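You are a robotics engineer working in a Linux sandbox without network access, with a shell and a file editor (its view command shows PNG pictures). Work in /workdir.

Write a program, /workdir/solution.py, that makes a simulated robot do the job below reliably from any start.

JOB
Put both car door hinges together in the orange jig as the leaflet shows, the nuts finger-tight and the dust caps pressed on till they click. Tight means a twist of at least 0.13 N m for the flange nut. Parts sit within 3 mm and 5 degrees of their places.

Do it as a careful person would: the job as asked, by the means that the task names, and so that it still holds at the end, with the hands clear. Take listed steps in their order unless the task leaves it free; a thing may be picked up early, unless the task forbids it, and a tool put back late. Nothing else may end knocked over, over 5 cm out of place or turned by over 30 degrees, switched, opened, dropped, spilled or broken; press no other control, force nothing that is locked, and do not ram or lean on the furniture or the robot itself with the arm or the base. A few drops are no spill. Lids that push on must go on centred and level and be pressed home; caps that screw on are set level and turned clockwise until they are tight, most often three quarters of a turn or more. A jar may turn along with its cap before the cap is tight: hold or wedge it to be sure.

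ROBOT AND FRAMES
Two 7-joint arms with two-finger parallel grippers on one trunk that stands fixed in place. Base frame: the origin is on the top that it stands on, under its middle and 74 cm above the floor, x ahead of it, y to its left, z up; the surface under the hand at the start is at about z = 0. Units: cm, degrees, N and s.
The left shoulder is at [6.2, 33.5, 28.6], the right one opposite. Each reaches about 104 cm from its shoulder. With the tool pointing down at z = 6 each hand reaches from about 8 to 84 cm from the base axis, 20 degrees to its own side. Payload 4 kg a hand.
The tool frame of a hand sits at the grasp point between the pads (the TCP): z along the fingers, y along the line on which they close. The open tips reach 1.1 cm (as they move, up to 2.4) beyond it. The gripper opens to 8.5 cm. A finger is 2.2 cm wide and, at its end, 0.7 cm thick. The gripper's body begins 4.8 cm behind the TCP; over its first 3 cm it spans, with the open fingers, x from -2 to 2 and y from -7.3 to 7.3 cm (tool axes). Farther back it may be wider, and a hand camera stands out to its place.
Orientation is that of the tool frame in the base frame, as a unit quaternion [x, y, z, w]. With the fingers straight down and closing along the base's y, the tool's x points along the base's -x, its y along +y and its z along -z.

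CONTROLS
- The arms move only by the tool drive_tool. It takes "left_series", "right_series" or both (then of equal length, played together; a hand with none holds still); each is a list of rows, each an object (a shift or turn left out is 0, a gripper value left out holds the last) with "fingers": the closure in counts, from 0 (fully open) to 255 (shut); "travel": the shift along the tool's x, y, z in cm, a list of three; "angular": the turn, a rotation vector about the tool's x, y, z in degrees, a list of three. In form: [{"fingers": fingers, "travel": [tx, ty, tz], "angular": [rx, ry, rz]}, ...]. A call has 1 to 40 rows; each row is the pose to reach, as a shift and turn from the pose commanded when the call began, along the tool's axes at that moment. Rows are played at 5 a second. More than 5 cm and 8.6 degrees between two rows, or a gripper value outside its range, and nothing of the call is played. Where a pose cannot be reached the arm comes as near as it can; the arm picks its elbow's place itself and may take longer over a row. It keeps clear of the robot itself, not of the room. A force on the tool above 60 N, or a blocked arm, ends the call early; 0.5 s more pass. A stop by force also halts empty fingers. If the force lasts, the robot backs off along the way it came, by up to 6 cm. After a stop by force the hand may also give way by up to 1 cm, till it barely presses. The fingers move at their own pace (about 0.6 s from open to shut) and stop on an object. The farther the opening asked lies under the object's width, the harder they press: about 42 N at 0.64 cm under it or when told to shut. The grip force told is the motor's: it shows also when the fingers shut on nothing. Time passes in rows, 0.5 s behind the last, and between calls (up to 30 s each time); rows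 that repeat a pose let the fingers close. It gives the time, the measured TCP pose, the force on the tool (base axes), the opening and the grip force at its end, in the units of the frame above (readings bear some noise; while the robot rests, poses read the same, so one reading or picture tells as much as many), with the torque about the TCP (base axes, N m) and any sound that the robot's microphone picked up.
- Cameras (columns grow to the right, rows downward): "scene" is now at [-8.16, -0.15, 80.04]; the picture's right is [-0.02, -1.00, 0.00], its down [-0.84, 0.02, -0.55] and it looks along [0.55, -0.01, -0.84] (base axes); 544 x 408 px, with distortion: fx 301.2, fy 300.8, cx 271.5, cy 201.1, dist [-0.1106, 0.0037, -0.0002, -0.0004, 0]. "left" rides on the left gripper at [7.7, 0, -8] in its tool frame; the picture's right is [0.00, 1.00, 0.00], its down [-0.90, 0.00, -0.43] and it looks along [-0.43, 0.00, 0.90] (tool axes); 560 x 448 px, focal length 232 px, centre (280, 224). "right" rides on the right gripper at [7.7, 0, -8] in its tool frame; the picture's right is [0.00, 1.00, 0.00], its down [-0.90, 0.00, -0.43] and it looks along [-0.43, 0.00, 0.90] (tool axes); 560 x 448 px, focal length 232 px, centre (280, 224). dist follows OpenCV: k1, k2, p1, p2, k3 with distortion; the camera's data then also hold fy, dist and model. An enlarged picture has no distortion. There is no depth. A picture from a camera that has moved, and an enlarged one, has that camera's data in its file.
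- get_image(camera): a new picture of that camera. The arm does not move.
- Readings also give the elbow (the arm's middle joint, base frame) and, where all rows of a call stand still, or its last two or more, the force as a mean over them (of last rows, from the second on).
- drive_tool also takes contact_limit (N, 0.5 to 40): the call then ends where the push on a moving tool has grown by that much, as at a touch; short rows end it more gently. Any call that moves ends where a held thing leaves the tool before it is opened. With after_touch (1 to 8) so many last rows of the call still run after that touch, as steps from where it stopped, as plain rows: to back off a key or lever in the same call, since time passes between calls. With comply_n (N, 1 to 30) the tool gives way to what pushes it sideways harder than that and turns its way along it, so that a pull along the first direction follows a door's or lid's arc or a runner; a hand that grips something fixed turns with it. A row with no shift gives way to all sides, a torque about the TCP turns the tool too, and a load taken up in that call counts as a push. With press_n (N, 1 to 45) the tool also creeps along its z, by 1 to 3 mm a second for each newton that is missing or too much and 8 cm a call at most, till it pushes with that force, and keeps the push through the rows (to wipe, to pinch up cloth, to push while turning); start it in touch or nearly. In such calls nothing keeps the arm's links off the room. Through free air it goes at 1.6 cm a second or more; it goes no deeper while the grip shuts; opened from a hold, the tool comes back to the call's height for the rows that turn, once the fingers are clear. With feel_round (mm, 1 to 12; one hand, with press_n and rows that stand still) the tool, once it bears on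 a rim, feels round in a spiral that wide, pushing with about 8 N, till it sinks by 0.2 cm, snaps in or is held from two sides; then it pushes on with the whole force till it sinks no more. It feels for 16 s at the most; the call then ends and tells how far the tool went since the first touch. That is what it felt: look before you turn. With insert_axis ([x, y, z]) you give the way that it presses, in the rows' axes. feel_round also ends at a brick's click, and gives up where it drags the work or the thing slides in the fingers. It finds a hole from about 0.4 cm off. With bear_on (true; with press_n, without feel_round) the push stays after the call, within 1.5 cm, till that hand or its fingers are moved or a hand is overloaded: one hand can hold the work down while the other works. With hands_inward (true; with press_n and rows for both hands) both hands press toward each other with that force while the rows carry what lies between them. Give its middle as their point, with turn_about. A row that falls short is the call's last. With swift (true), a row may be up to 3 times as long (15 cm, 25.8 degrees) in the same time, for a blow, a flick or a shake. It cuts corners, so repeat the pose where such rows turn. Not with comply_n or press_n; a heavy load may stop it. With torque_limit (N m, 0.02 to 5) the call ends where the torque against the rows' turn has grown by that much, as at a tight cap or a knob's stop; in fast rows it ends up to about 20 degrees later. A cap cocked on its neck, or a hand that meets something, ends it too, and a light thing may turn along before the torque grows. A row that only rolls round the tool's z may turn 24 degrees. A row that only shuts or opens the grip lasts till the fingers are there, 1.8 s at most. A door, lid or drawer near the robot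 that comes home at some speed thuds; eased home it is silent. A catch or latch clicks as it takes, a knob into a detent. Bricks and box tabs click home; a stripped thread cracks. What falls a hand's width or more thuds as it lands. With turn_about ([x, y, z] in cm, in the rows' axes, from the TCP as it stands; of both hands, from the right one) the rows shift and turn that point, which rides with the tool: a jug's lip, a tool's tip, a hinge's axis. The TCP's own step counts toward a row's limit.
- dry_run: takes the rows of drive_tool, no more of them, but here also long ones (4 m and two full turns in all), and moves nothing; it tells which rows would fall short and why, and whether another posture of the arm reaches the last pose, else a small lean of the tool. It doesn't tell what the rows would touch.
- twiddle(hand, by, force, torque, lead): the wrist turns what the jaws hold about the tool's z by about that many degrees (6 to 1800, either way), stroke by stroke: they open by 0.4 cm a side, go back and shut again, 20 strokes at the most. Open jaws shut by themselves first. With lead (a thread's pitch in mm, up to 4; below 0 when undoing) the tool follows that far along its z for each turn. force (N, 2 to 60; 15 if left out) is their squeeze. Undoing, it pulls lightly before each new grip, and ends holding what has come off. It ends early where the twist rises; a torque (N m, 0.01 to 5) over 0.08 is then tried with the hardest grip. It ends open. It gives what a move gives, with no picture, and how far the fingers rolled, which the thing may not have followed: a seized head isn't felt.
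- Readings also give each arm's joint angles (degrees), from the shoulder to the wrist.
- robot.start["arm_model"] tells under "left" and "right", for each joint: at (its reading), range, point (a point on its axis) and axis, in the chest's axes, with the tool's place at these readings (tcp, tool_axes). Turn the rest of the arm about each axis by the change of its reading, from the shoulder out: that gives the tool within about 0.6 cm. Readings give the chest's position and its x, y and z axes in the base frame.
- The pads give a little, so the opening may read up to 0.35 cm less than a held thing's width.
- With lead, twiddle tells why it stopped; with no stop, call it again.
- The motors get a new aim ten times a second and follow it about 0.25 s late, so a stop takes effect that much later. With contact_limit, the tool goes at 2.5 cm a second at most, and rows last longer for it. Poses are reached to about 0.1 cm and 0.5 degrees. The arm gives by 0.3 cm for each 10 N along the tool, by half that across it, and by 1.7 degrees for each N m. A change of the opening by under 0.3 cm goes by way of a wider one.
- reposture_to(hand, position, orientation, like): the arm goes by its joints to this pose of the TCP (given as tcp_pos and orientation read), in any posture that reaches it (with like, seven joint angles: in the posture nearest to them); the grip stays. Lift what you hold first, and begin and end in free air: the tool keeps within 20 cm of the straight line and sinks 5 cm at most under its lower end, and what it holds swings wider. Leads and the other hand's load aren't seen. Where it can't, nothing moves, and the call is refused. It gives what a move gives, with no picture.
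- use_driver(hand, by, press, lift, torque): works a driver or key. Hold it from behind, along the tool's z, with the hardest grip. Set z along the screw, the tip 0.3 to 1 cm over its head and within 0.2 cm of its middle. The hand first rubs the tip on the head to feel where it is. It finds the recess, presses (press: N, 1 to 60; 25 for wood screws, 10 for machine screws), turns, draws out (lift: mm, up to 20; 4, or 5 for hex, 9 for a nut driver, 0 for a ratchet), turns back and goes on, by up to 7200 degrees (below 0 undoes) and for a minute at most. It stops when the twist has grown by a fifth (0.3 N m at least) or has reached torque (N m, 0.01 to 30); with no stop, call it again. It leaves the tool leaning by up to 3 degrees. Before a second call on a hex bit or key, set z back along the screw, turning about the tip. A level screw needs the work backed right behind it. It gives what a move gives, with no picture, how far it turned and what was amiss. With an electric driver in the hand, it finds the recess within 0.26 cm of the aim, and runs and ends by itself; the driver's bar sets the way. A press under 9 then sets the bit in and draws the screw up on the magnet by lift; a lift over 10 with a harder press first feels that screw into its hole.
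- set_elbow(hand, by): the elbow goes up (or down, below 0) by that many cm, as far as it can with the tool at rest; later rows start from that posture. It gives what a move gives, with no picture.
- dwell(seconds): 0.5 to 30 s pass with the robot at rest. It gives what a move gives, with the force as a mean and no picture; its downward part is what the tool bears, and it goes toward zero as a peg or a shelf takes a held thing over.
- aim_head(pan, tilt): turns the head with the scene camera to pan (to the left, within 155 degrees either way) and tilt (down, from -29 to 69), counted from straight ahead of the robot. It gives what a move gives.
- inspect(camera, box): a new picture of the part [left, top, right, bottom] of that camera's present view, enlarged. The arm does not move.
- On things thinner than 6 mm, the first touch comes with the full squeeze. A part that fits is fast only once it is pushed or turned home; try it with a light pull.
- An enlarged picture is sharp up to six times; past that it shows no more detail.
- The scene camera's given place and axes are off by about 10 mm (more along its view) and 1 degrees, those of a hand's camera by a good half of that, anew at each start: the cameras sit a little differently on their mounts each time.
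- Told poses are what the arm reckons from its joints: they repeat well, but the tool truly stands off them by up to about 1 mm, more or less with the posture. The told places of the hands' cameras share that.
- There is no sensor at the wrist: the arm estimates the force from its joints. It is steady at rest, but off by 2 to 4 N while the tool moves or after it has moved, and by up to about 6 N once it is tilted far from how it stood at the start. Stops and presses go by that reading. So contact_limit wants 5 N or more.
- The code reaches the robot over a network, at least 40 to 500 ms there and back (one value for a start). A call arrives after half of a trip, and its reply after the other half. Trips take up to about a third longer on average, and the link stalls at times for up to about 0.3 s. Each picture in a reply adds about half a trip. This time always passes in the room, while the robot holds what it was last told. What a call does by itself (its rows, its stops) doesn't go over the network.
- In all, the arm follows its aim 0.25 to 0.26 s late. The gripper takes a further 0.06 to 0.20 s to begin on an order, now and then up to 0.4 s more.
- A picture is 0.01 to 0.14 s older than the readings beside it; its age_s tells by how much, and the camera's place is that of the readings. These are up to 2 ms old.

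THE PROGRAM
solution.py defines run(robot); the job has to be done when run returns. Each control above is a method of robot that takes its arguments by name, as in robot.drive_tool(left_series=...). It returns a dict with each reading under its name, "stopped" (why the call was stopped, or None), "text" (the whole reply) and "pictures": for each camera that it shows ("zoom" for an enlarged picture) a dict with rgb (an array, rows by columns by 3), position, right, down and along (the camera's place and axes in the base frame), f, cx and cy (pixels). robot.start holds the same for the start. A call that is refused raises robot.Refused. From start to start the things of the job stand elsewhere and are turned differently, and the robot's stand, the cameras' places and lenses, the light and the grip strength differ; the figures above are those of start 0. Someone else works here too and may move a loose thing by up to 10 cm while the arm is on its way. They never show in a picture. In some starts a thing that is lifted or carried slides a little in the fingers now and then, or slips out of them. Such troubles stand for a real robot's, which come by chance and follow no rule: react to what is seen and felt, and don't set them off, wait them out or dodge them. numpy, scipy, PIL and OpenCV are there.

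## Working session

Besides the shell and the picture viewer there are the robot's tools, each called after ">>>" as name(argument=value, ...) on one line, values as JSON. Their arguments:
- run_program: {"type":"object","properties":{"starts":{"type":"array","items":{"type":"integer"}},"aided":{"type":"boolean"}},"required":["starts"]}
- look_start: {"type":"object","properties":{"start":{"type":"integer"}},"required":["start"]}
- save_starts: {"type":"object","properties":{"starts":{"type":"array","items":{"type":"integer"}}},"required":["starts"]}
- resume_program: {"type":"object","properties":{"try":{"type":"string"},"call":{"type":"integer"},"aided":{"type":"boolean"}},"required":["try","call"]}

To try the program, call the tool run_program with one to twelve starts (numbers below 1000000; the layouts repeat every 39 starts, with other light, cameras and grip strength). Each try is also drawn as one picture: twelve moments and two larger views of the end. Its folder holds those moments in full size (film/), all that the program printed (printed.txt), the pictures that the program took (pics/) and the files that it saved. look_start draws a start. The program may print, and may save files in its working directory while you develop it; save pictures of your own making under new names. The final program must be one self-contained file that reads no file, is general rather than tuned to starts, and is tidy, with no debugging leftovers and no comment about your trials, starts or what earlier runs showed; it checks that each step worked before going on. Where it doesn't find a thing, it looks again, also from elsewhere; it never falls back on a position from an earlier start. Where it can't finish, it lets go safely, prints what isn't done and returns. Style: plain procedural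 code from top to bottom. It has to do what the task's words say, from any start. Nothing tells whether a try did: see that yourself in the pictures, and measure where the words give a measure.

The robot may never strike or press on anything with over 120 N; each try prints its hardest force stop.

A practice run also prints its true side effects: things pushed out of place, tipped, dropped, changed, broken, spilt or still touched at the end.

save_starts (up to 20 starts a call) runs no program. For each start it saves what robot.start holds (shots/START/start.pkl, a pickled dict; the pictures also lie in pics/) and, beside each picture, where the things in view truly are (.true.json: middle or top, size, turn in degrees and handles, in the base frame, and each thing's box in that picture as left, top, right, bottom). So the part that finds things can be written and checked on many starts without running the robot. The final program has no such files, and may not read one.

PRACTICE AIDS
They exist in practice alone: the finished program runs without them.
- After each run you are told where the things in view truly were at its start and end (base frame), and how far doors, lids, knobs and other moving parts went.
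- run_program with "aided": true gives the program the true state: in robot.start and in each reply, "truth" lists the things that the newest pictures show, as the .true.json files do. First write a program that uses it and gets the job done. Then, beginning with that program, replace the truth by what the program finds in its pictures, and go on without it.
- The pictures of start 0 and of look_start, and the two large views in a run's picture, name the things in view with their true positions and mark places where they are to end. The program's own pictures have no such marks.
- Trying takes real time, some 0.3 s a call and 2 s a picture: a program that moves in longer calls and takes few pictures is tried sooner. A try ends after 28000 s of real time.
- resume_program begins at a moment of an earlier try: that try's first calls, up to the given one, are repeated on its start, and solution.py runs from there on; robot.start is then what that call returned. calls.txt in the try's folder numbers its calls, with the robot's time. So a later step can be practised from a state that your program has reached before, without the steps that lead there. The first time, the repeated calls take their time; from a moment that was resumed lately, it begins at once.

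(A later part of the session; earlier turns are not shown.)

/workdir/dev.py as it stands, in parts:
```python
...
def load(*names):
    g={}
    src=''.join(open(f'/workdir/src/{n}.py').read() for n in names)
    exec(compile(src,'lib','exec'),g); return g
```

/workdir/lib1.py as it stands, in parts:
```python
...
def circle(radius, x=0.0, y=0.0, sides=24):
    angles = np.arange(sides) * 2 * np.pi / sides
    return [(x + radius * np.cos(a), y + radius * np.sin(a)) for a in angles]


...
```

```bash
cd /workdir && ls runs runs/011_start7 runs/011_start7/pics && cat runs/011_start7/printed.txt | cut -c1-700 | head -80; cat solution.py | tail -80
```

```text
runs:
002_start7
004_start7
005_start7
006_start7
007_start7
008_start7
009_start7
010_start7
011_start7

runs/011_start7:
calls.txt
film
film.png
pics
printed.txt
solution.py

runs/011_start7/pics:
119_zoom.json
119_zoom.png
122_zoom.json
122_zoom.png
129_zoom.json
129_zoom.png
132_zoom.json
132_zoom.png
134_zoom.json
134_zoom.png
elbow 281.4 [28.79, -4.95, 15.01]  F [0.0, 0.3, -0.7] gap 2.6 0.1 stop None ['right hand out of reach, approached as far as the arm can: row 1']
   posture [28.79, -4.95, 15.01] [-104.1, -23.3, -142.5, 114.6, -18.3, 48.4, -171.0] [8.51, -16.12, 67.12]
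   posture [31.95, -9.98, 14.99] [-118.5, -20.2, -149.6, 117.5, -13.9, 45.9, -22.8] [11.6, -19.19, 68.0]
   posture [37.2, -34.85, 14.93] [-153.0, -18.4, -136.8, 123.0, -18.0, 44.9, 27.7] [17.49, -25.29, 68.39]
cap grip 291.8 [37.38, -34.83, 2.92]  F [-0.1, 1.6, 0.8] gap 2.48 37.9 stop None []
   posture [28.82, -4.9, 14.86] [-91.3, -29.2, -122.7, 114.6, -31.0, 52.9, -15.3] [4.91, -11.91, 64.98]
hover 297.4 [28.88, -5.02, 10.83] [28.8  -4.96 10.82] F [-0.4, 1.8, -2.1] gap 2.48 37.6 stop None []
down 300.8 [28.87, -4.96, 8.89] [28.8  -4.96  8.02] F [1.7, -1.1, 1.4] gap 2.48 38.2 stop stopped in row 13 (right hand): the force on the tool changed by as much as was asked; the commanded pose now lies on the row's line, as far along as the tool got ["stopped in row 13 (right hand): the force on the tool changed by as much as was asked; the commanded pose now lies on the row's line, as far along as the tool got"]
  dwell 301.9 [28.88, -4.95, 8.89]  F [1.4, -1.2, 0.9] gap 2.48 37.6 stop None []
press 8 303.8 [28.86, -4.93, 8.87]  F [1.6, -1.9, 7.9] gap 2.48 37.8 stop None []
press 14 305.6 [28.93, -4.93, 8.76]  F [0.2, -2.9, 16.2] gap 2.48 37.8 stop None ['heard: snap']
press 20 307.4 [28.93, -4.92, 8.76]  F [-0.8, -3.8, 21.3] gap 2.48 38.6 stop None []
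press 28 309.1 [28.97, -4.94, 8.15]  F [-1.5, -4.4, 22.3] gap 2.48 37.1 stop None []
press 36 310.9 [28.95, -4.94, 6.37]  F [-1.3, -2.7, 24.0] gap 2.44 37.5 stop None []
dict_keys(['stopped', 'text', 'clock', 'left_tcp_pos', 'left_orientation', 'left_force', 'left_mean force', 'left_ft_torque', 'left_finger_gap', 'left_grasp_force', 'left_joint angles', 'left_elbow', 'right_tcp_pos', 'right_orientation', 'right_force', 'right_mean force', 'right_ft_torque', 'right_finger_gap', 'right_grasp_force', 'right_joint angles', 'right_elbow', "right joints allow a turn about the tool's z of", 'chest position', 'chest axes', 'head pan, tilt', 'truth', 'pictures'])
[{'name': 'flange nut', 'centre': [21.8, 44.2, 0.5], 'size': [2.1, 2.1, 1.0], 'yaw': -146.0, 'tilt': 0, 'foot_top_z': [0.0, 1.0]}, {'name': 'dust cap', 'centre': [37.5, 18.1, 0.8], 'size': [2.5, 2.5, 1.6], 'yaw': -128.0, 'tilt': 0, 'foot_top_z': [0.0, 1.7]}, {'name': 'flange nut', 'centre': [28.8, -5.0, 5.9], 'size': [2.1, 2.1, 1.0], 'yaw': -30.0, 'tilt': 0, 'foot_top_z': [5.4, 6.4]}, {'name': 'dust cap', 'centre': [28.8, -5.0, 6.5], 'size': [2.5, 2.5, 1.6], 'yaw': -109.0, 'tilt': 0, 'foot_top_z': [5.7, 7.3]}]
0   posture [35.01, -33.02, 24.94] [-114.8, -8.9, -103.3, 114.8, -9.6, 63.4, 15.6] [7.8, -26.0, 70.08]
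0   posture [35.07, -32.97, 44.95] [-102.7, 3.7, -105.5, 81.3, 3.7, 99.8, -1.8] [4.18, -34.78, 70.6]
0   posture [35.04, -32.96, 25.01] [-115.6, -9.2, -103.5, 114.5, -10.2, 64.0, 16.3] [8.0, -25.8, 70.01]
90   posture [35.02, -32.99, 24.98] [-123.8, -5.1, -115.8, 115.2, -5.2, 62.2, 100.5] [7.18, -28.6, 70.4]
0   posture [34.98, -33.0, 25.07] [-114.3, -9.2, -102.4, 114.6, -9.9, 63.9, 15.9] [7.81, -25.8, 70.0]
-90   posture [34.99, -33.02, 24.96] [-111.0, -28.0, -79.7, 114.7, -29.0, 73.2, -48.0] [12.29, -13.6, 65.38]
0   posture [35.0, -32.97, 25.06] [-115.8, -8.6, -104.5, 114.6, -9.3, 63.8, 15.2] [7.8, -26.21, 70.11]
45   posture [29.96, 0.01, 14.89] [-97.3, -30.8, -134.1, 106.6, -27.0, 54.0, 20.6] [7.19, -11.1, 64.5]
45   posture [29.91, 19.95, 14.99] [-97.3, -49.4, -139.3, 68.7, -31.1, 72.6, 2.0] [8.5, -0.9, 55.7]
45   posture [30.03, -0.02, 15.03] [-97.5, -30.5, -134.3, 106.5, -26.7, 54.1, 20.5] [7.22, -11.22, 64.6]
0   posture [34.92, -32.95, 25.03] [-114.5, -8.5, -103.6, 114.8, -9.0, 63.4, 14.7] [7.59, -26.2, 70.12]
elbow 345.3 [34.9, -32.96, 25.05]  F [0.6, 0.2, 0.0] gap 3.2 0.0 stop None ['right hand out of reach, approached as far as the arm can: row 1']
   posture [34.9, -32.96, 25.05] [-166.9, -1.9, -161.8, 116.0, -0.3, 62.2, 5.0] [7.12, -30.9, 70.6]
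   posture [34.91, -32.96, 25.04] [-166.8, -1.9, -161.8, 116.0, -0.3, 62.2, 5.0] [7.12, -30.9, 70.6]
0   posture [34.93, -33.11, 45.02] [-140.9, 2.5, -138.8, 82.1, 1.5, 99.6, 2.2] [3.91, -32.61, 70.6]
0   posture [35.03, -33.03, 25.02] [-144.1, -3.3, -137.5, 115.2, -2.7, 62.4, 7.8] [7.39, -29.98, 70.6]
0   posture [55.05, -32.9, 24.88] [-157.8, -32.2, -138.2, 80.4, -21.5, 75.7, 20.5] [26.49, -22.89, 63.99]
0   posture [34.93, -33.02, 24.98] [-137.0, -3.5, -130.5, 115.4, -2.7, 62.1, 8.2] [7.22, -29.7, 70.6]
every row is in reach 0.20416831970214844
right hand would fall short: row 26, 27, 28, 29, 30, 31, 32, 33, 34, 35, 36, 37, 38, 39 (row 26: joint 6, 7 at its end (1 is at the shoulder); short by 0.3 cm and 2.0 degrees; another posture of the arm reaches the last pose) 0.6198968887329102
every row is in reach 0.17567181587219238
            crisp = planes is None or n1 @ n2 < 0.8
            rows += [[*(a + (b - a) * (k + 0.5) / count), *((b - a) / norm(b - a)), *n1, *n2, crisp] for k in range(count)]
    rows = np.array(rows)
    return dict(points=rows[:, :3], along=rows[:, 3:6], n1=rows[:, 6:9], n2=rows[:, 9:12], crisp=rows[:, 12] > 0,
                solids=[planes for planes, _ in pieces if planes is not None])


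def hidden(form, points, eye, swell=-0.02):
    """Tells which of the points the shape hides from the eye, all in the shape's frame."""
    blocked = np.zeros(len(points), bool)
    for planes in form['solids']:
        depth = swell - points @ planes[:, :3].T - planes[:, 3]
        rate = (eye - points) @ planes[:, :3].T
        at = depth / np.where(np.abs(rate) < 1e-9, 1e-9, rate)
        enter = np.where(rate <= -1e-9, at, 0).max(1)
        leave = np.where(rate > -1e-9, at, 1).min(1)
        blocked |= np.maximum(enter, 0) < np.minimum(leave, 1)
    return blocked
import time
ST={}
def keep(r):
    if 'left_tcp_pos' in r: ST['r']=r
    return r
def tool(h):
    T=np.eye(4); T[:3,:3]=Rotation.from_quat(ST['r'][h+'_orientation']).as_matrix(); T[:3,3]=ST['r'][h+'_tcp_pos']; return T
DOWN=turn(x=180)
def go(robot,h,T,step=4,fingers=None,hold=1,show=None,**kw):
    D=inv(tool(h))@T; t=D[:3,3]; w=rotvec(D); n=int(max(norm(t)/step,norm(w)/8))+1
    rows=[dict(travel=list(t*k/n),angular=list(w*k/n)) for k in list(range(1,n+1))+[n]*hold]
    if fingers is not None:
        for x in rows: x['fingers']=fingers
    r=keep(robot.drive_tool(**{h+'_series':rows},**kw)); say(h,r,show,T); return r
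def say(h,r,show,T=None):
    if show or r['stopped']:
        extra=[l for l in r['text'].split('\n') if not l.startswith(('left_','right_','chest','head','clock','truth')) and 'joints allow' not in l]
        print(show,r['clock'],r[h+'_tcp_pos'],'' if T is None else np.round(T[:3,3],2),'F',r[h+'_force'],'gap',r[h+'_finger_gap'],r[h+'_grasp_force'],'stop',r['stopped'],extra)
def cnt(g): return int(round(255-g*255/8.5*0.97-0)) if g>0 else 255
def grip(robot,h,c,show=None):
    r=keep(robot.drive_tool(**{h+'_series':[dict(fingers=c)]})); say(h,r,show)
def counts(g): return int(round(np.interp(g,[0,0.76,1.12,1.8,3.2,4.52,5.84,7.24,8.5],[255,230,220,200,160,120,80,40,0])))
def snap(robot,h):
    robot.inspect(camera=h,box=[195,215,365,351])
def up(robot,h,z): 
    T=tool(h); T[2,3]=z; go(robot,h,T)
def posture(h): print('   posture',ST['r'][h+'_tcp_pos'],ST['r'][h+'_joint angles'],ST['r'][h+'_elbow'])
def fetch(robot,h,G,w,more=0.6,name=''):
    A=G.copy(); A[2,3]=15; go(robot,h,A,fingers=counts(w+more)); posture(h)
    go(robot,h,shift(z=3)@G); go(robot,h,G,step=1); grip(robot,h,255,name+' grip'); up(robot,h,15)
def place(robot,h,P,w,name,over=2.5,**kw):
    A=P.copy(); A[2,3]=15; go(robot,h,A); posture(h); go(robot,h,shift(z=over)@P,hold=3,show=name+' hover'); snap(robot,h)
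    go(robot,h,shift(z=-0.3)@P,step=0.2,contact_limit=10,show=name+' down'); say(h,keep(robot.dwell(seconds=0.5)),'  dwell'); snap(robot,h)
def leave(robot,h,w):
    grip(robot,h,counts(w)); up(robot,h,12); snap(robot,h); up(robot,h,15)

def run(robot):
    keep(robot.start)
    J=shift(25.46,0.003,0)@turn(z=-90.21); PIN=J@shift(4.955,3.363,2.21)
    h='right'
    for by in (30,):
        r=keep(robot.set_elbow(hand=h,by=by)); say(h,r,'elbow'); posture(h)
    g=shift(0,0,.55+2.36)@DOWN
    go(robot,h,shift(32,-10,15)@turn(z=0)@DOWN); posture(h)
    fetch(robot,h,shift(37.27,-34.86,0)@turn(z=0)@g,2.5,1.0,'cap')
    P=PIN@shift(z=3.2)@turn(z=90)@g
    A=P.copy(); A[2,3]=15; go(robot,h,A); posture(h); go(robot,h,shift(z=2.5)@P,hold=3,show='hover'); snap(robot,h)
    go(robot,h,shift(z=-0.3)@P,step=0.2,contact_limit=8,show='down'); say(h,keep(robot.dwell(seconds=0.5)),'  dwell'); snap(robot,h)
    for f in (8,14,20,28,36):
        r=keep(robot.drive_tool(right_series=[dict(travel=[0,0,0])]*6,press_n=f)); say(h,r,f'press {f}')
    print(r.keys())
    snap(robot,h); leave(robot,h,3.2)
    print([t for t in robot.inspect(camera=h,box=[195,215,365,351])['truth'] if t['name'] in('dust cap','flange nut')])
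    for P,yaw in [((35,-33,25),0),((35,-33,45),0),((35,-33,25),0),((35,-33,25),90),((35,-33,25),0),((35,-33,25),-90),((35,-33,25),0),((30,0,15),45),((30,20,15),45),((30,0,15),45),((35,-33,25),0)]:
        go(robot,h,shift(*P)@turn(z=yaw)@DOWN); print(yaw,end=''); posture(h)
    r=keep(robot.set_elbow(hand=h,by=30)); say(h,r,'elbow'); posture(h)
    go(robot,h,tool(h),hold=15); posture(h)
    for P,yaw in [((35,-33,45),0),((35,-33,25),0),((55,-33,25),0),((35,-33,25),0)]:
        go(robot,h,shift(*P)@turn(z=yaw)@DOWN); print(yaw,end=''); posture(h)
    t=time.time(); r=robot.dry_run(right_series=[dict(travel=[-20,-20,15])]); print(r['text'],time.time()-t)
    t=time.time(); r=robot.dry_run(right_series=[dict(angular=[0,0,k*8],travel=[0,-k,0]) for k in range(1,40)]); print(r['text'],time.time()-t)
    t=time.time(); r=robot.dry_run(right_series=[dict(travel=[-5,-33,10]),dict(travel=[-28,-33,15])]); print(r['text'],time.time()-t)
```

```bash
cd /workdir && cat mont.py shm.py dev.py && python3 mont.py pics/m011.png 3 0.8 runs/011_start7/pics/*_zoom.png && cat fitdims.py | head -80 && cat fitdims2.py
```

```text
import sys
from PIL import Image, ImageDraw
def mont(files,out,cols=3,scale=1.0,label=True):
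    ims=[Image.open(f).convert('RGB') for f in files]
    w=int(max(i.width for i in ims)*scale); h=int(max(i.height for i in ims)*scale)
    rows=(len(ims)+cols-1)//cols
    W=Image.new('RGB',(w*cols,h*rows))
    for k,i in enumerate(ims):
        if scale!=1: i=i.resize((int(i.width*scale),int(i.height*scale)),Image.LANCZOS)
        if label: ImageDraw.Draw(i).text((3,3),files[k].split('/')[-1],fill=(255,0,255))
        W.paste(i,(w*(k%cols),h*(k//cols)))
    W.save(out)
if __name__=='__main__':
    mont(sys.argv[4:],sys.argv[1],int(sys.argv[2]),float(sys.argv[3]))
import sys,pickle,numpy as np
from PIL import Image, ImageDraw
def grid(ims,labels,out,cols=3,scale=1):
    ims=[Image.fromarray(i) for i in ims]
    w=int(max(i.width for i in ims)*scale); h=int(max(i.height for i in ims)*scale)
    W=Image.new('RGB',(w*cols,h*((len(ims)+cols-1)//cols)))
    for k,i in enumerate(ims):
        if scale!=1: i=i.resize((int(i.width*scale),int(i.height*scale)),Image.LANCZOS)
        ImageDraw.Draw(i).text((3,3),labels[k],fill=(255,0,255))
        W.paste(i,(w*(k%cols),h*(k//cols)))
    W.save(out)
def gam(a,g=0.7): return (255*(a/255.)**g).astype(np.uint8)
if __name__=='__main__':
    SH=pickle.load(open(sys.argv[1],'rb'))
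    idx=[int(x) for x in sys.argv[4:]]
    if not idx:
        print([(i,s['tag']) for i,s in enumerate(SH)])
    else: grid([gam(SH[i]['pic']['rgb']) for i in idx],[f"{i} {SH[i]['tag']}" for i in idx],'/tmp/m.png',int(sys.argv[2]),float(sys.argv[3]))
import pickle,sys,time
from shm import grid,gam
def load(*names):
    g={}
    src=''.join(open(f'/workdir/src/{n}.py').read() for n in names)
    exec(compile(src,'lib','exec'),g); return g
from dev import *
G=load('a_base','c_vision'); globals().update(G)
CAL=nudge([0.273,-0.246,-1.169,-0.169,0.358,0.591])
def mk(s):
    p=s['pic']; T=np.eye(4); T[:3,:3]=Rotation.from_matrix(np.array([p['right'],p['down'],p['along']]).T).as_matrix(); T[:3,3]=p['position']
    return dict(rgb=p['rgb'],smooth=cv2.GaussianBlur(p['rgb'].astype(np.float32),(0,0),0.8),pose=T@CAL,f=p['f'],centre=np.array([p['cx'],p['cy']])-0.5,covers=[],tag=s['tag'])
A=[mk(s) for s in pickle.load(open('runs/007_start7/sh.pkl','rb'))]; SB=pickle.load(open('runs/008_start7/sh.pkl','rb')); B=[mk(s) for s in SB]
def draw(view,items,g=0.7):
    im=gam(view['rgb'],g).copy()
    for form,pose in items:
        pts,n=outline(view,form,pose)
        for u,v in project(view,carry(pose,pts)): cv2.circle(im,(int(u*16),int(v*16)),10,(0,255,0),-1,cv2.LINE_AA,4)
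    return im
def fitdims(make,dims,pose0,views,step=0.12,reaches=(.15,.1,.06,.04,.03,.02,.02),sd=0.1,free=(1,1,1e-4,1e-4,1e-4,5),jit=0.01):
    # topology is frozen at the starting dimensions
    names=list(dims); d=np.array([dims[k] for k in names],float); pose=pose0.copy(); offs=np.zeros((len(views),3))
    rec=[]; s0=G['solid']
    def build(d,freeze=None):
        calls=[]
        def s(points):
            points=np.asarray(points,float); k=len(calls)
            if freeze is None:
                pl,ed=s0(points); calls.append((pl,ed,[[int(np.argmin(norm(points-e[0]))),int(np.argmin(norm(points-e[1])))] for e in ed])); return pl,ed
            pl,ed,ix=freeze[k]; calls.append(0); ed=ed.copy(); ed[:,:2]=points[np.array(ix)]; return pl,ed
        G["solid"]=s; globals()['solid']=s; sys.modules['__main__'].solid=s
        pcs=make(**dict(zip(names,d))); G['solid']=s0; globals()['solid']=s0; sys.modules['__main__'].solid=s0
        return pcs,calls
    d0=d.copy()
    for reach in reaches:
        pcs,calls=build(d); form=shape(pcs,step)
        cnt=[max(1,int(round(norm(b-a)/step))) for _,ed in pcs for a,b,_,_ in ed]
        def pts(pcs):
            E=[e for _,ed in pcs for e in ed]
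            return np.concatenate([e[0]+(e[1]-e[0])*((np.arange(c)+.5)/c)[:,None] for e,c in zip(E,cnt)])
        D=[(pts(build(d+1e-3*np.eye(len(d))[k],calls)[0])-form['points'])/1e-3 for k in range(len(d))]
        from scipy.spatial import cKDTree
        tree=cKDTree(form['points']); Js=[];ms=[];ws=[];wd=[]
        for vi,v in enumerate(views):
            ps=shift(*offs[vi])@pose
            P,n=outline(v,form,ps); ix=tree.query(P)[1]
            uv=project(v,carry(ps,P)); w=max(1.2,reach*v['f']/carry(inv(v['pose'])@ps,P)[:,2].mean())
            m,me=nearest_edges(v,uv,n,w)
            J=[((project(v,carry(ps,P+1e-3*Dk[ix]))-uv)*n).sum(1)/1e-3 for Dk in D]
            J+=[((project(v,carry(ps@nudge(1e-3*np.eye(6)[k]),P))-uv)*n).sum(1)/1e-3 for k in range(6)]
            for vj in range(len(views)):
                J+=[((project(v,carry(ps,P)+1e-3*np.eye(3)[k])-uv)*n).sum(1)/1e-3*(vi==vj) for k in range(3)]
            Js.append(np.array(J).T); ms.append(m); ws.append(me); wd.append(np.full(len(m),w))
        J=np.concatenate(Js);m=np.concatenate(ms);me=np.concatenate(ws);wd=np.concatenate(wd)
        pr=1/np.r_[np.full(len(d),sd),free,np.full(offs.size,jit)]**2; cur=np.r_[d-d0,np.zeros(6),offs.ravel()]; ch=np.zeros(len(pr))
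        for st in (1,.7,.5,.5):
            w=me/(1+((m-J@ch)/(st*wd))**2)**2/(2*wd)
            H=(J.T*w)@J+np.diag(pr); ch=np.linalg.solve(H,(J.T*w)@m-pr*cur)
        d=d+ch[:len(d)]; pose=pose@nudge(ch[len(d):len(d)+6]); offs+=ch[len(d)+6:].reshape(-1,3)
    print({k:round(float(x),3) for k,x in zip(names,d)}); print(' pose',np.round(pose[:3,3],3),round(heading(pose),2),'med miss',np.median(abs(m)).round(2),'offs',np.abs(offs).max().round(3))
    form=shape(build(d)[0],step)
    return form,pose,[draw(v,[(form,shift(*o)@pose)]) for v,o in zip(views,offs)]
def body(w,h,y0,y1,c,r,lw,lh,ps,pz,pt,ptop,pc,hx,hz,hr):
    return [solid([(s*x,y,z) for s in(-1,1) for x,z in((w-c,0),(w,c),(w,h-c),(w-c,h)) for y in(y0,y1)]),
      prism([p for p in circle(r) if p[1]<0.01]+[(-lw,y0),(lw,y0)],0,lh), lathe((ps,lh),(ps,pz)), lathe((pt,pz),(pt,ptop-.12),(pc,ptop))]+[
      line_loop([(s*hx+u,y,hz+v) for u,v in circle(hr)],(0,n,0)) for s in(-1,1) for y,n in((y0,-1),(y1,1))]
def door(x0,x1,y0,y1,h,c,r,ah,a0,a1,br,dx,dy,dr,h0,h1,hz,hr):
    return [solid([(x,y,z) for x in(x0,x1) for y,z in((y0+c,0),(y0,c),(y0,h-c),(y0+c,h),(y1-c,0),(y1,c),(y1,h-c),(y1-c,h))]),
      prism(circle(r)+[(x0,a0),(x0,a1)],0,ah), ring(br,ah), ring(dr,ah+.02,dx,dy)]+[
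      line_loop([(x,y+u,hz+v) for u,v in circle(hr)],(n,0,0)) for y in(h0,h1) for x,n in((x0,-1),(x1,1))]
if __name__=='__main__':
    f,p,ims=fitdims(body,dict(w=3.1,h=3.8,y0=2.1,y1=2.7,c=.15,r=1.45,lw=1.6,lh=1.2,ps=.6,pz=3.2,pt=.48,ptop=4.45,pc=.38,hx=2.1,hz=2.6,hr=.45),shift(32.47,-18.28,0)@turn(z=-113),A[20:24]+B[4:6])
    f,p,ims2=fitdims(door,dict(x0=3.9,x1=4.5,y0=-4.2,y1=.8,h=4,c=.15,r=1.4,ah=1.5,a0=-2.6,a1=-.5,br=.9,dx=2.6,dy=-1,dr=.55,h0=-3.2,h1=-.2,hz=2.8,hr=.4),shift(25.54,-19.1,0)@turn(z=-131),A[24:27]+B[6:7],reaches=(.4,.3,.2,.15,.1,.06,.04,.03,.02,.02),sd=.3)
    ims=[ims[1],ims[4],ims[5]]+ims2
    grid(ims,['']*len(ims),'/tmp/m.png',4,0.85)
from fitdims import *
import fitdims as F
pd=shift(25.574,-19.123,0)@turn(z=-131.2)
def onplane(v,uv,pose,axis,val):
    o=carry(inv(pose),v['pose'][:3,3]); d=inv(pose)[:3,:3]@rays(v,uv); return np.round(o+d*(val-o[axis])/d[axis],2)
for u,v in ((198,443),(100,577)): print(onplane(A[24],(u/.85,(v-380)/.85),pd,0,3.78))
def jig(px,py0,py1,pz,dx,dr,lx,ly,n0,n1,ny0,ny1,nz,wz,wi0,wi1,wo0,wo1,wy0,wy1,li0,li1,lo0,lo1,ly0,ly1,by0,by1,f0,f1,fy0,fy1,fz,g0,g1,g2,g3,gy0,gy1,gz,s0,s1,sz,bx,b0,b1,br,bz):
    P=[box(-px,px,py0,py1,0,pz),line_loop([(-lx,-ly,pz+.04),(lx,-ly,pz+.04),(lx,ly,pz+.04),(-lx,ly,pz+.04)],(0,0,1))]
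    for s in(-1,1):
        P+=[ring(dr,pz+.04,s*dx,0),box(s*n0,s*n1,ny0,ny1,pz,nz),box(s*wi0,s*wi1,wy0,wy1,nz,wz),box(s*wo0,s*wo1,wy0,wy1,nz,wz),
            box(s*li0,s*li1,ly0,ly1,nz,wz),box(s*lo0,s*lo1,ly0,ly1,nz,wz),box(s*li0,s*lo1,by0,by1,nz,wz),
            box(s*f0,s*f1,fy0,fy1,pz,fz),box(s*g0,s*g1,gy0,gy1,fz,gz),box(s*g2,s*g3,gy0,gy1,fz,gz),box(s*s0,s*s1,gy0,fy1,fz,sz),
            lathe((br,pz),(br,bz),x=s*bx,y=b0),lathe((br,pz),(br,bz),x=s*bx,y=b1)]
    return P
pj=shift(25.46,0.005,0)@turn(z=-90.2)
f,p,ims=F.fitdims(jig,dict(px=12.05,py0=-1.95,py1=7.66,pz=1,dx=6.165,dr=.7,lx=4.56,ly=.645,n0=1.03,n1=8.9,ny0=1.62,ny1=6.9,nz=2.2,wz=3.5,wi0=1.04,wi1=1.63,wo0=8.27,wo1=8.87,wy0=4.84,wy1=6.88,li0=1.77,li1=2.87,lo0=7.03,lo1=8.13,ly0=4.84,ly1=5.35,by0=6.4,by1=6.9,f0=7.92,f1=10.2,fy0=-1.2,fy1=1.52,fz=2.2,g0=8.05,g1=8.55,g2=9.55,g3=10.1,gy0=-1.25,gy1=.48,gz=4.5,s0=8.7,s1=9.4,sz=3.5,bx=11.1,b0=2.3,b1=6.6,br=.6,bz=1.1),pj,[A[i] for i in (1,2,3,4,6,7,9,10,12,13,15,16,18,19)]+B[:4],step=.2,reaches=(.12,.1,.06,.04,.03,.02))
out=[ims[6],ims[8],ims[14],ims[16]]
def nut(fr,fh,hr,h,br): return [lathe((fr,0),(fr,fh)),prism(circle(hr,sides=6),fh,h),ring(br,h)]
f,p,ims=F.fitdims(nut,dict(fr=1.05,fh=.15,hr=.98,h=1,br=.53),shift(19.2,.5,0)@turn(z=7+30),[A[32],B[8],B[9]],step=.08); out+=ims[:2]
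def cap(r,h,r2,h2,r3,h3): return [lathe((r,0),(r,h),(r2,h2),(r3,h3))]
f,p,ims=F.fitdims(cap,dict(r=1.25,h=1.35,r2=.8,h2=1.56,r3=.3,h3=1.65),shift(37.2,-34.9,0),[A[27],A[28],B[7]],step=.08); out+=ims[1:]
def peg(x0,x1,y0,y1,h): return [box(x0,x1,y0,y1,0,h)]
f,p,ims=F.fitdims(peg,dict(x0=-5,x1=5,y0=-5.2,y1=5.2,h=.8),shift(26.3,-35.5,0)@turn(z=-72),[A[29],A[30],A[31],B[4]],step=.3,free=(1e-3,1e-3,1e-4,1e-4,1e-4,5)); out+=ims[2:3]
def bushd(fr,z0,z1,sr,z2,r1,r2): return [lathe((fr,z0),(fr,z1)),lathe((sr,z1),(sr,z2)),ring(r1,z2)]
def bushu(fr,z0,z1,sr,z2,r1,r2): return [lathe((fr,z0),(fr,z1)),lathe((sr,z2),(sr,z0)),ring(r1,z1),ring(r2,z1)]
f,p,ims=F.fitdims(bushd,dict(fr=1.2,z0=1.55,z1=1.85,sr=.8,z2=2.55,r1=.68,r2=.6),shift(22.9,-33.7,0),[A[29],B[4]],step=.08); out+=ims[:1]
f,p,ims=F.fitdims(bushu,dict(fr=1.2,z0=2.25,z1=2.55,sr=.8,z2=1.55,r1=.7,r2=.62),shift(24.6,-38.9,0),[A[30]],step=.08); out+=ims[:1]
print(carry(inv(shift(26.3,-35.5,0)@turn(z=-72)),[[22.9,-33.7,0],[24.6,-38.9,0]]))
def tool(s):
    T=np.eye(4); T[:3,3],T[:3,:3]=s['other'][0]; return T
T=tool(SB[11]); print('gap',SB[11]['other'][1])
for n,(u,v) in dict(tipin=(163,1071),tipout=(126,1071),back=(93,1043),back2=(86,1025),back3=(79,905),pivot=(100,888),link=(431,854)).items():
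    print(n,onplane(B[11],(u/.85,(v-760)/.85),T,0,.7))
for n,(u,v) in dict(elbow=(1452,483),knee=(1548,610),camL=(1568,422),camR=(1720,422),camB=(1592,537),body=(1517,410)).items():
    print(n,onplane(B[10],((u-1428)/.85,(v-380)/.85),T,0,{'c':6}.get(n[0],1.)))
T=tool(SB[15])
for n,(u,v) in dict(cam0=(1279,822),cam1=(1353,815),cam2=(1268,797),cam3=(1367,762),el=(1119,930),el2=(1232,930)).items():
    print(n,onplane(B[15],((u-952)/.85,(v-760)/.85),T,1,{'c':-1.5}.get(n[0],-6)))
for n,(u,v) in dict(tip=(1640,1107),c1=(1585,1088),c2=(1700,1088),c3=(1603,1107)).items():
    print(n,onplane(B[16],((u-1428)/.85,(v-760)/.85),T,1,-1.7))
grid(out,['']*len(out),'/tmp/m.png',4,0.85)
```

View /workdir/pics/m011.png

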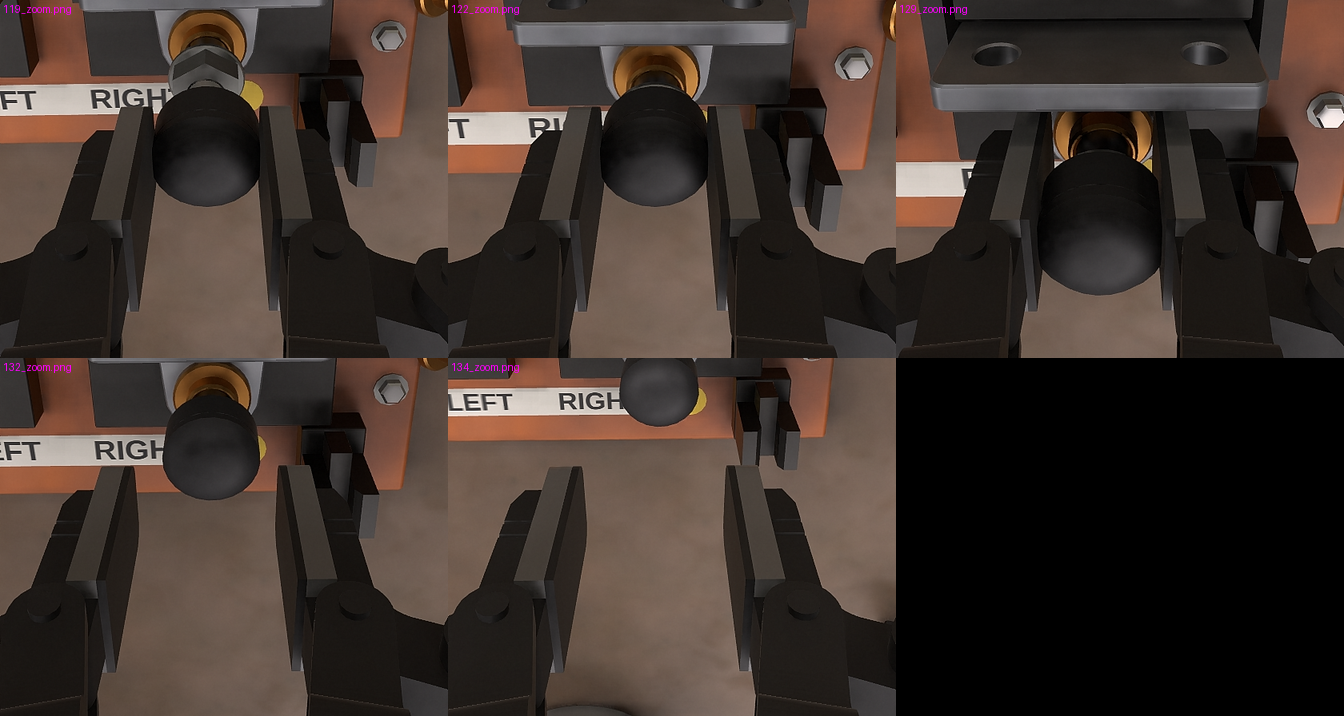

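View /workdir/start0/pics/000_scene.png

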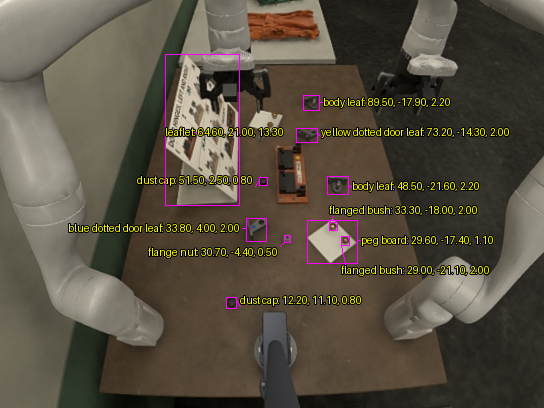

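```bash
cd /workdir && ls shots/0 shots/0/pics && cat shots/0/pics/000_scene.true.json | head -c 1500; echo; cat lib1.py | tail -5; python3 - <<'E'
import pickle
s=pickle.load(open('shots/0/start.pkl','rb'))
print(s.keys()); print(s['arm_model']); print({k:(v if k!='rgb' else v.shape) for k,v in s['pictures']['scene'].items()}); print({k:(v if k!='rgb' else v.shape) for k,v in s['pictures']['left'].items()})
E
```

```text
shots/0:
pics
start.pkl

shots/0/pics:
000_left.json
000_left.png
000_left.true.json
000_right.json
000_right.png
000_right.true.json
000_scene.json
000_scene.png
000_scene.true.json
{"time_s": 0.0, "things": [{"name": "body leaf", "centre": [48.5, -21.6, 2.2], "size": [6.4, 4.3, 4.4], "yaw": -96.0, "tilt": 0, "foot_top_z": [0.0, 4.4], "box": [327, 176, 348, 194]}, {"name": "blue dotted door leaf", "centre": [33.8, 4.0, 2.0], "size": [5.9, 6.1, 4.0], "yaw": -73.0, "tilt": 0, "foot_top_z": [0.0, 4.0], "box": [246, 218, 266, 241]}, {"name": "flanged bush", "centre": [29.0, -21.1, 2.0], "size": [2.4, 2.3, 1.0], "yaw": -144.0, "tilt": 180, "foot_top_z": [1.5, 2.6], "box": [341, 236, 349, 245]}, {"name": "flanged bush", "centre": [33.3, -18.0, 2.0], "size": [2.4, 2.3, 1.0], "yaw": -144.0, "tilt": 0, "foot_top_z": [1.5, 2.6], "box": [329, 222, 337, 230]}, {"name": "body leaf", "centre": [89.5, -17.9, 2.2], "size": [6.4, 4.3, 4.4], "yaw": -69.0, "tilt": 0, "foot_top_z": [0.0, 4.4], "box": [303, 95, 319, 110]}, {"name": "yellow dotted door leaf", "centre": [73.2, -14.3, 2.0], "size": [5.9, 6.1, 4.0], "yaw": 143.0, "tilt": 0, "foot_top_z": [0.0, 4.0], "box": [296, 128, 317, 142]}, {"name": "flanged bush", "centre": [77.3, -0.4, 2.0], "size": [2.4, 2.3, 1.0], "yaw": 160.0, "tilt": 180, "foot_top_z": [1.5, 2.6]}, {"name": "flanged bush", "centre": [82.4, -2.2, 2.0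], "size": [2.4, 2.3, 1.0], "yaw": 160.0, "tilt": 0, "foot_top_z": [1.5, 2.6]}, {"name": "flange nut", "centre": [30.7, -4.4, 0.5], "size": [2.1, 2.1, 1.0], "yaw": 50.0, "tilt": 0, "foot_top_z": [0.0, 1.0], "box": [284, 235, 290, 242]}, {"name": "dust cap", "centre": [12.2, 11.1, 0.8], "size": [2.5, 2.5, 1.
def place(robot,h,P,w,name,over=2.5,**kw):
    A=P.copy(); A[2,3]=15; go(robot,h,A); posture(h); go(robot,h,shift(z=over)@P,hold=3,show=name+' hover'); snap(robot,h)
    go(robot,h,shift(z=-0.3)@P,step=0.2,contact_limit=10,show=name+' down'); say(h,keep(robot.dwell(seconds=0.5)),'  dwell'); snap(robot,h)
def leave(robot,h,w):
    grip(robot,h,counts(w)); up(robot,h,12); snap(robot,h); up(robot,h,15)
dict_keys(['stopped', 'text', 'clock', 'left_tcp_pos', 'left_orientation', 'left_force', 'left_ft_torque', 'left_finger_gap', 'left_grasp_force', 'left_joint angles', 'left_elbow', 'right_tcp_pos', 'right_orientation', 'right_force', 'right_ft_torque', 'right_finger_gap', 'right_grasp_force', 'right_joint angles', 'right_elbow', 'chest position', 'chest axes', 'head pan, tilt', 'pictures', 'arm_model'])
{'left': {'at': [17.82, 23.87, -25.25, 68.2, 9.93, 89.96, 138.88], 'range': [[-175.0, 175.0], [-126.0, 126.0], [-175.0, 175.0], [2.0, 145.0], [-175.0, 175.0], [-117.0, 117.0], [-175.0, 175.0]], 'point': [[6.0, 33.0, -12.83], [6.16, 33.51, 0.0], [14.46, 31.51, 19.24], [22.15, 28.44, 38.59], [37.43, 14.25, 38.7], [45.4, 7.26, 38.69], [45.39, 7.24, 21.95]], 'axis': [[0.0, 0.0, -1.0], [0.306, 0.952, 0.0], [0.3852, -0.1238, 0.9145], [0.6482, 0.7416, -0.1726], [0.7529, -0.6581, -0.0002], [0.6581, 0.7529, -0.0002], [0.0003, -0.0005, -1.0]], 'slides': [False, False, False, False, False, False, False], 'tcp': [45.4, 7.23, 7.74], 'tool_axes': [[-1.0, 0.0007, -0.0003], [0.0007, 1.0, -0.0005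], [0.0003, -0.0005, -1.0]]}, 'right': {'at': [-43.28, 29.85, -79.8, 82.95, 29.25, 91.03, 145.52], 'range': [[-175.0, 175.0], [-126.0, 126.0], [-175.0, 175.0], [2.0, 145.0], [-175.0, 175.0], [-117.0, 117.0], [-175.0, 175.0]], 'point': [[6.0, -33.0, -12.83], [5.63, -33.39, 0.0], [12.82, -41.03, 18.25], [20.12, -47.76, 36.81], [37.0, -35.53, 37.52], [45.73, -29.54, 37.72], [45.72, -29.49, 20.97]], 'axis': [[0.0, 0.0, 1.0], [0.6855, 0.728, 0.0], [-0.3624, 0.3412, -0.8673], [-0.5, 0.7142, 0.4898], [-0.8251, -0.5647, -0.019], [-0.5648, 0.8252, 0.0015], [0.0, -0.0018, 1.0]], 'slides': [False, False, False, False, False, False, False], 'tcp': [45.72, -29.46, 6.77], 'tool_axes': [[-1.0, 0.0016, 0.0], [0.0016, 1.0, 0.0018], [0.0, 0.0018, -1.0]]}}
{'position': array([-8.16, -0.15, 80.04]), 'right': array([-0.0204, -0.9998,  0.    ]), 'down': array([-0.8375,  0.0171, -0.5462]), 'along': array([ 0.5461, -0.0111, -0.8377]), 'f': 301.2, 'cx': 271.5, 'cy': 201.1, 'fy': 300.8, 'dist': array([-0.1106,  0.0037, -0.0002, -0.0004,  0.    ]), 'model': 'radial', 'age_s': 0.04, 'rgb': (408, 544, 3)}
{'position': array([37.77,  7.17, 44.39]), 'right': array([ 9.0e-04,  1.0e+00, -1.4e-03]), 'down': array([ 9.027e-01, -1.000e-04,  4.303e-01]), 'along': array([ 0.4303, -0.0016, -0.9027]), 'f': 231.7, 'cx': 280.0, 'cy': 224.0, 'age_s': 0.051, 'rgb': (448, 560, 3)}
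```

```bash
cd /workdir && cat > /tmp/lay.py <<'E'
import json,glob,numpy as np,pickle
import cv2
ims=[]
col={'body leaf':(160,160,160),'flange nut':(255,255,255),'dust cap':(0,0,255),'flanged bush':(0,165,255),'peg board':(200,255,200),'blue dotted door leaf':(255,100,0),'yellow dotted door leaf':(0,255,255),'leaflet':(255,0,255)}
for s in range(39):
    T={}
    for f in glob.glob(f'shots/{s}/pics/*.true.json'):
        d=json.load(open(f)); d=d if isinstance(d,list) else d.get('things',d)
        for t in d: T[(t['name'],tuple(t['centre']))]=t
    im=np.zeros((260,290,3),np.uint8)
    P=lambda x,y:(int(145-y*2),int(210-x*2))
    for y in(-33.5,33.5): cv2.circle(im,P(6.2,y),9,(90,90,90),-1); cv2.circle(im,P(6.2,y),48,(60,60,60),1)
    cv2.circle(im,P(0,0),9,(90,90,90),-1)
    for (n,c),t in T.items():
        a=np.radians(t['yaw']); R=np.array([[np.cos(a),-np.sin(a)],[np.sin(a),np.cos(a)]])
        q=np.array([[-1,-1],[1,-1],[1,1],[-1,1]])*np.array(t['size'][:2])/2@R.T+c[:2]
        cv2.polylines(im,[np.array([P(*p) for p in q])],True,col.get(n,(0,80,255)),1)
    cv2.putText(im,f'{s} n={len(T)}',(3,14),0,.5,(255,255,255)); cv2.rectangle(im,(0,0),(289,259),(50,50,50))
    ims.append(im)
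ims.append(im*0)
cv2.imwrite('/tmp/l0.png',np.vstack([np.hstack(ims[i*5:i*5+5]) for i in range(4)]))
cv2.imwrite('/tmp/l1.png',np.vstack([np.hstack(ims[i*5:i*5+5]) for i in range(4,8)]))
print(set(n for n,c in T))
E
python3 /tmp/lay.py
```

```text
{'yellow dotted door leaf', 'blue dotted door leaf', 'leaflet', 'flanged bush', 'flange nut', 'dust cap', 'body leaf', 'peg board'}
```

View /tmp/l0.png

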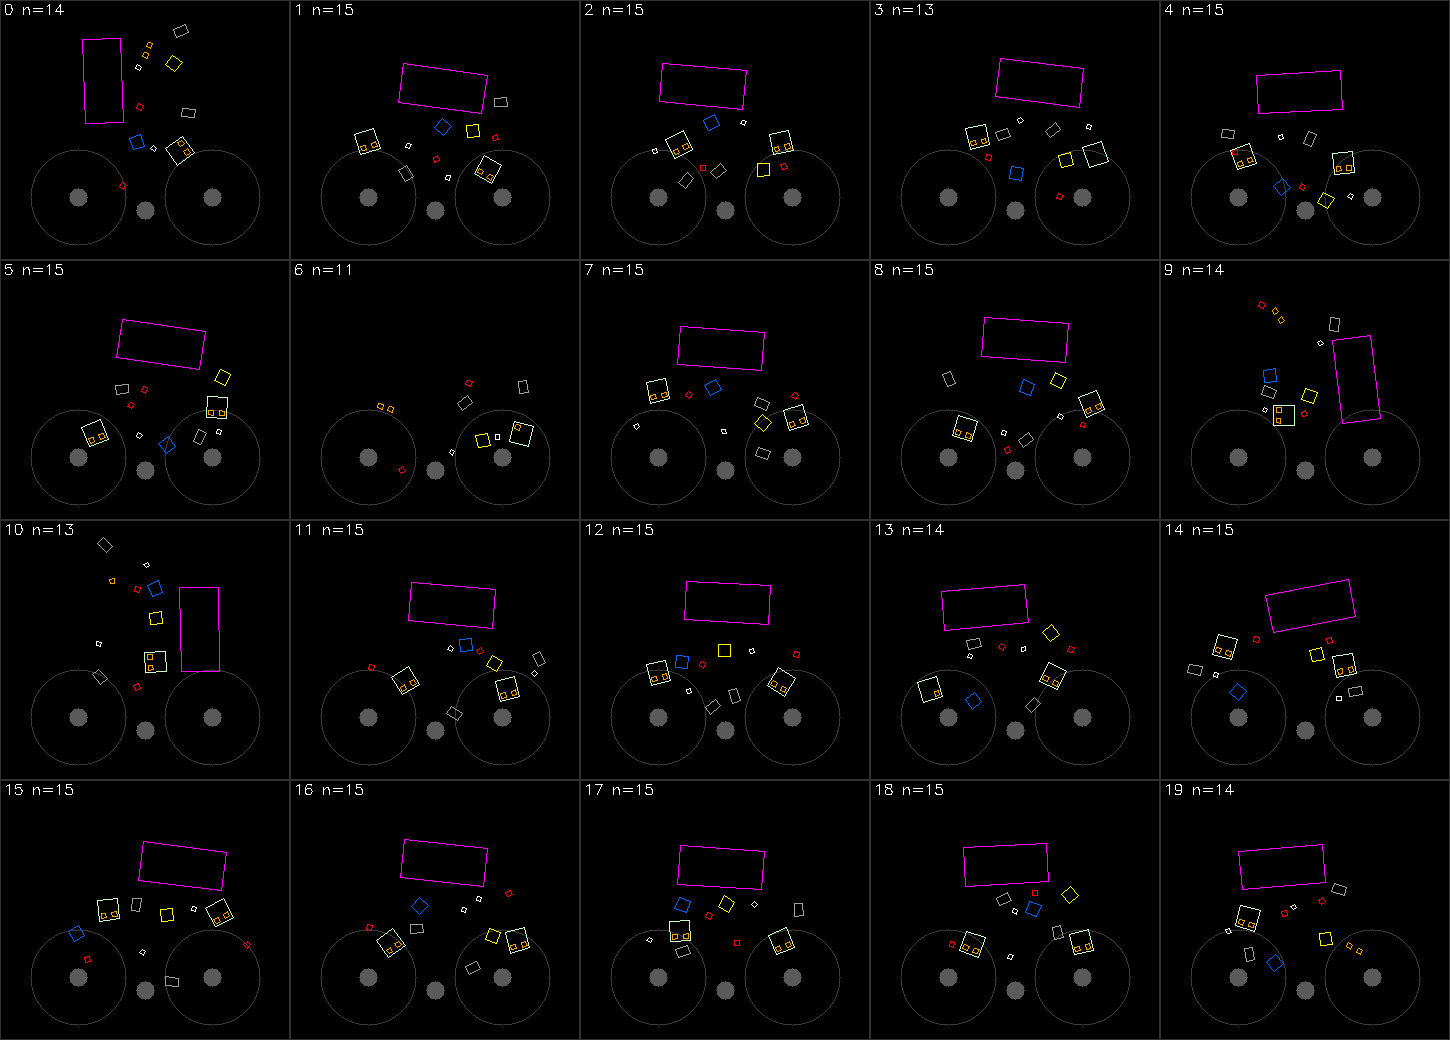

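View /tmp/l1.png

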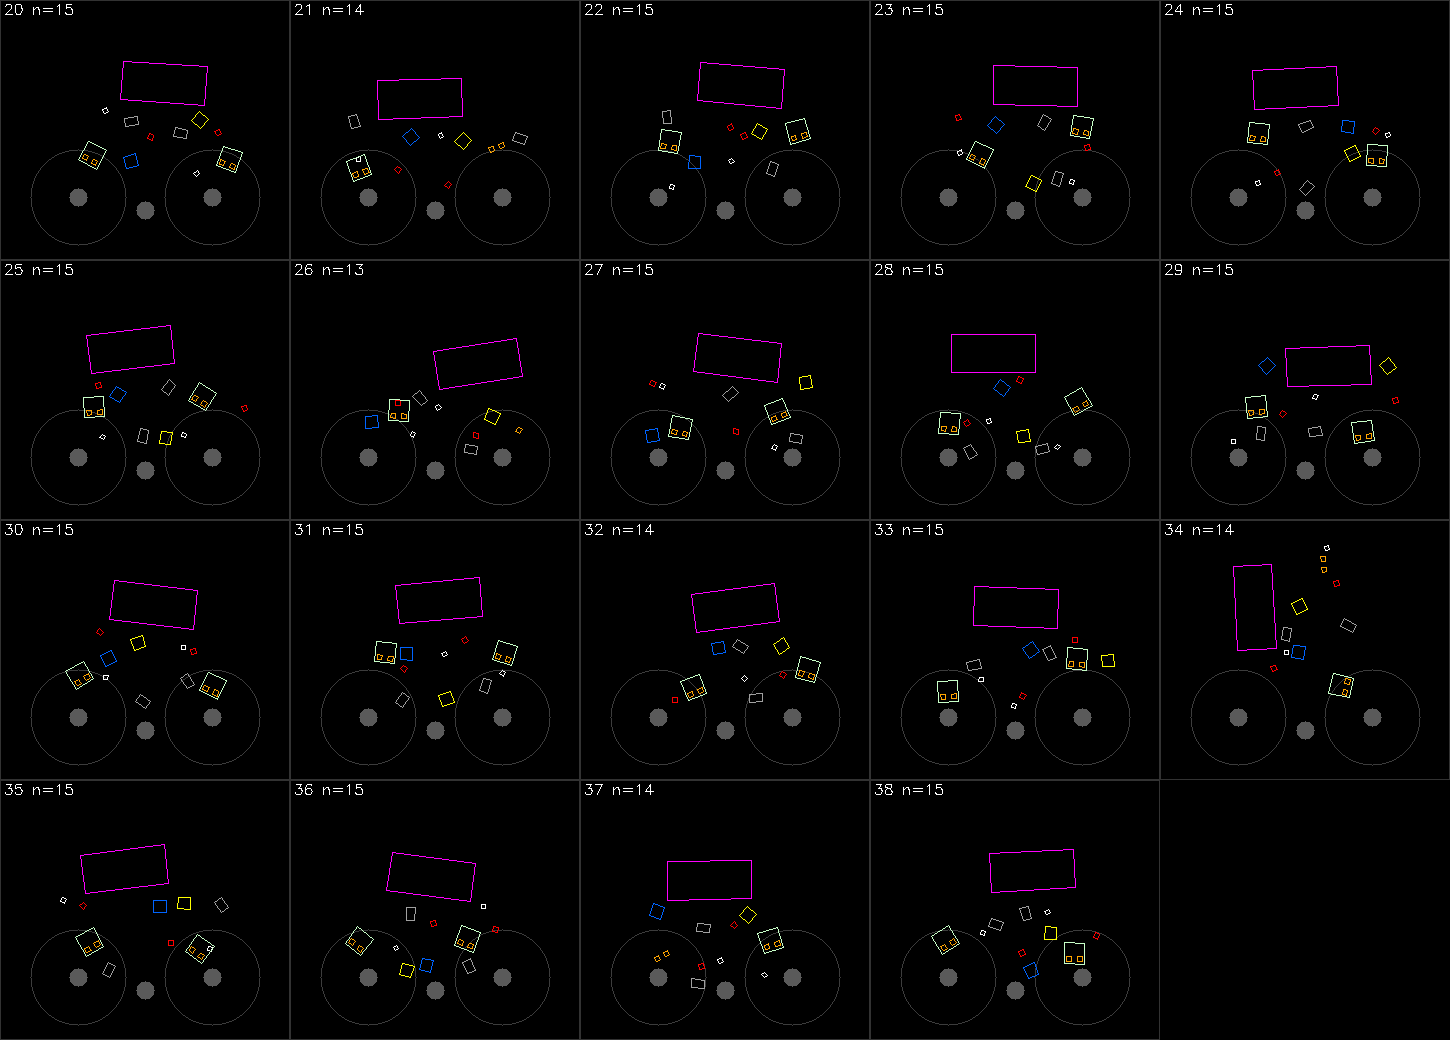

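```bash
cd /workdir && python3 mont.py /tmp/s0.png 4 0.7 $(for i in 0 1 2 3 4 5 6 7 8 9 10 11 12 13 14 15; do echo shots/$i/pics/000_scene.png; done)
```

```text
(no output)
```

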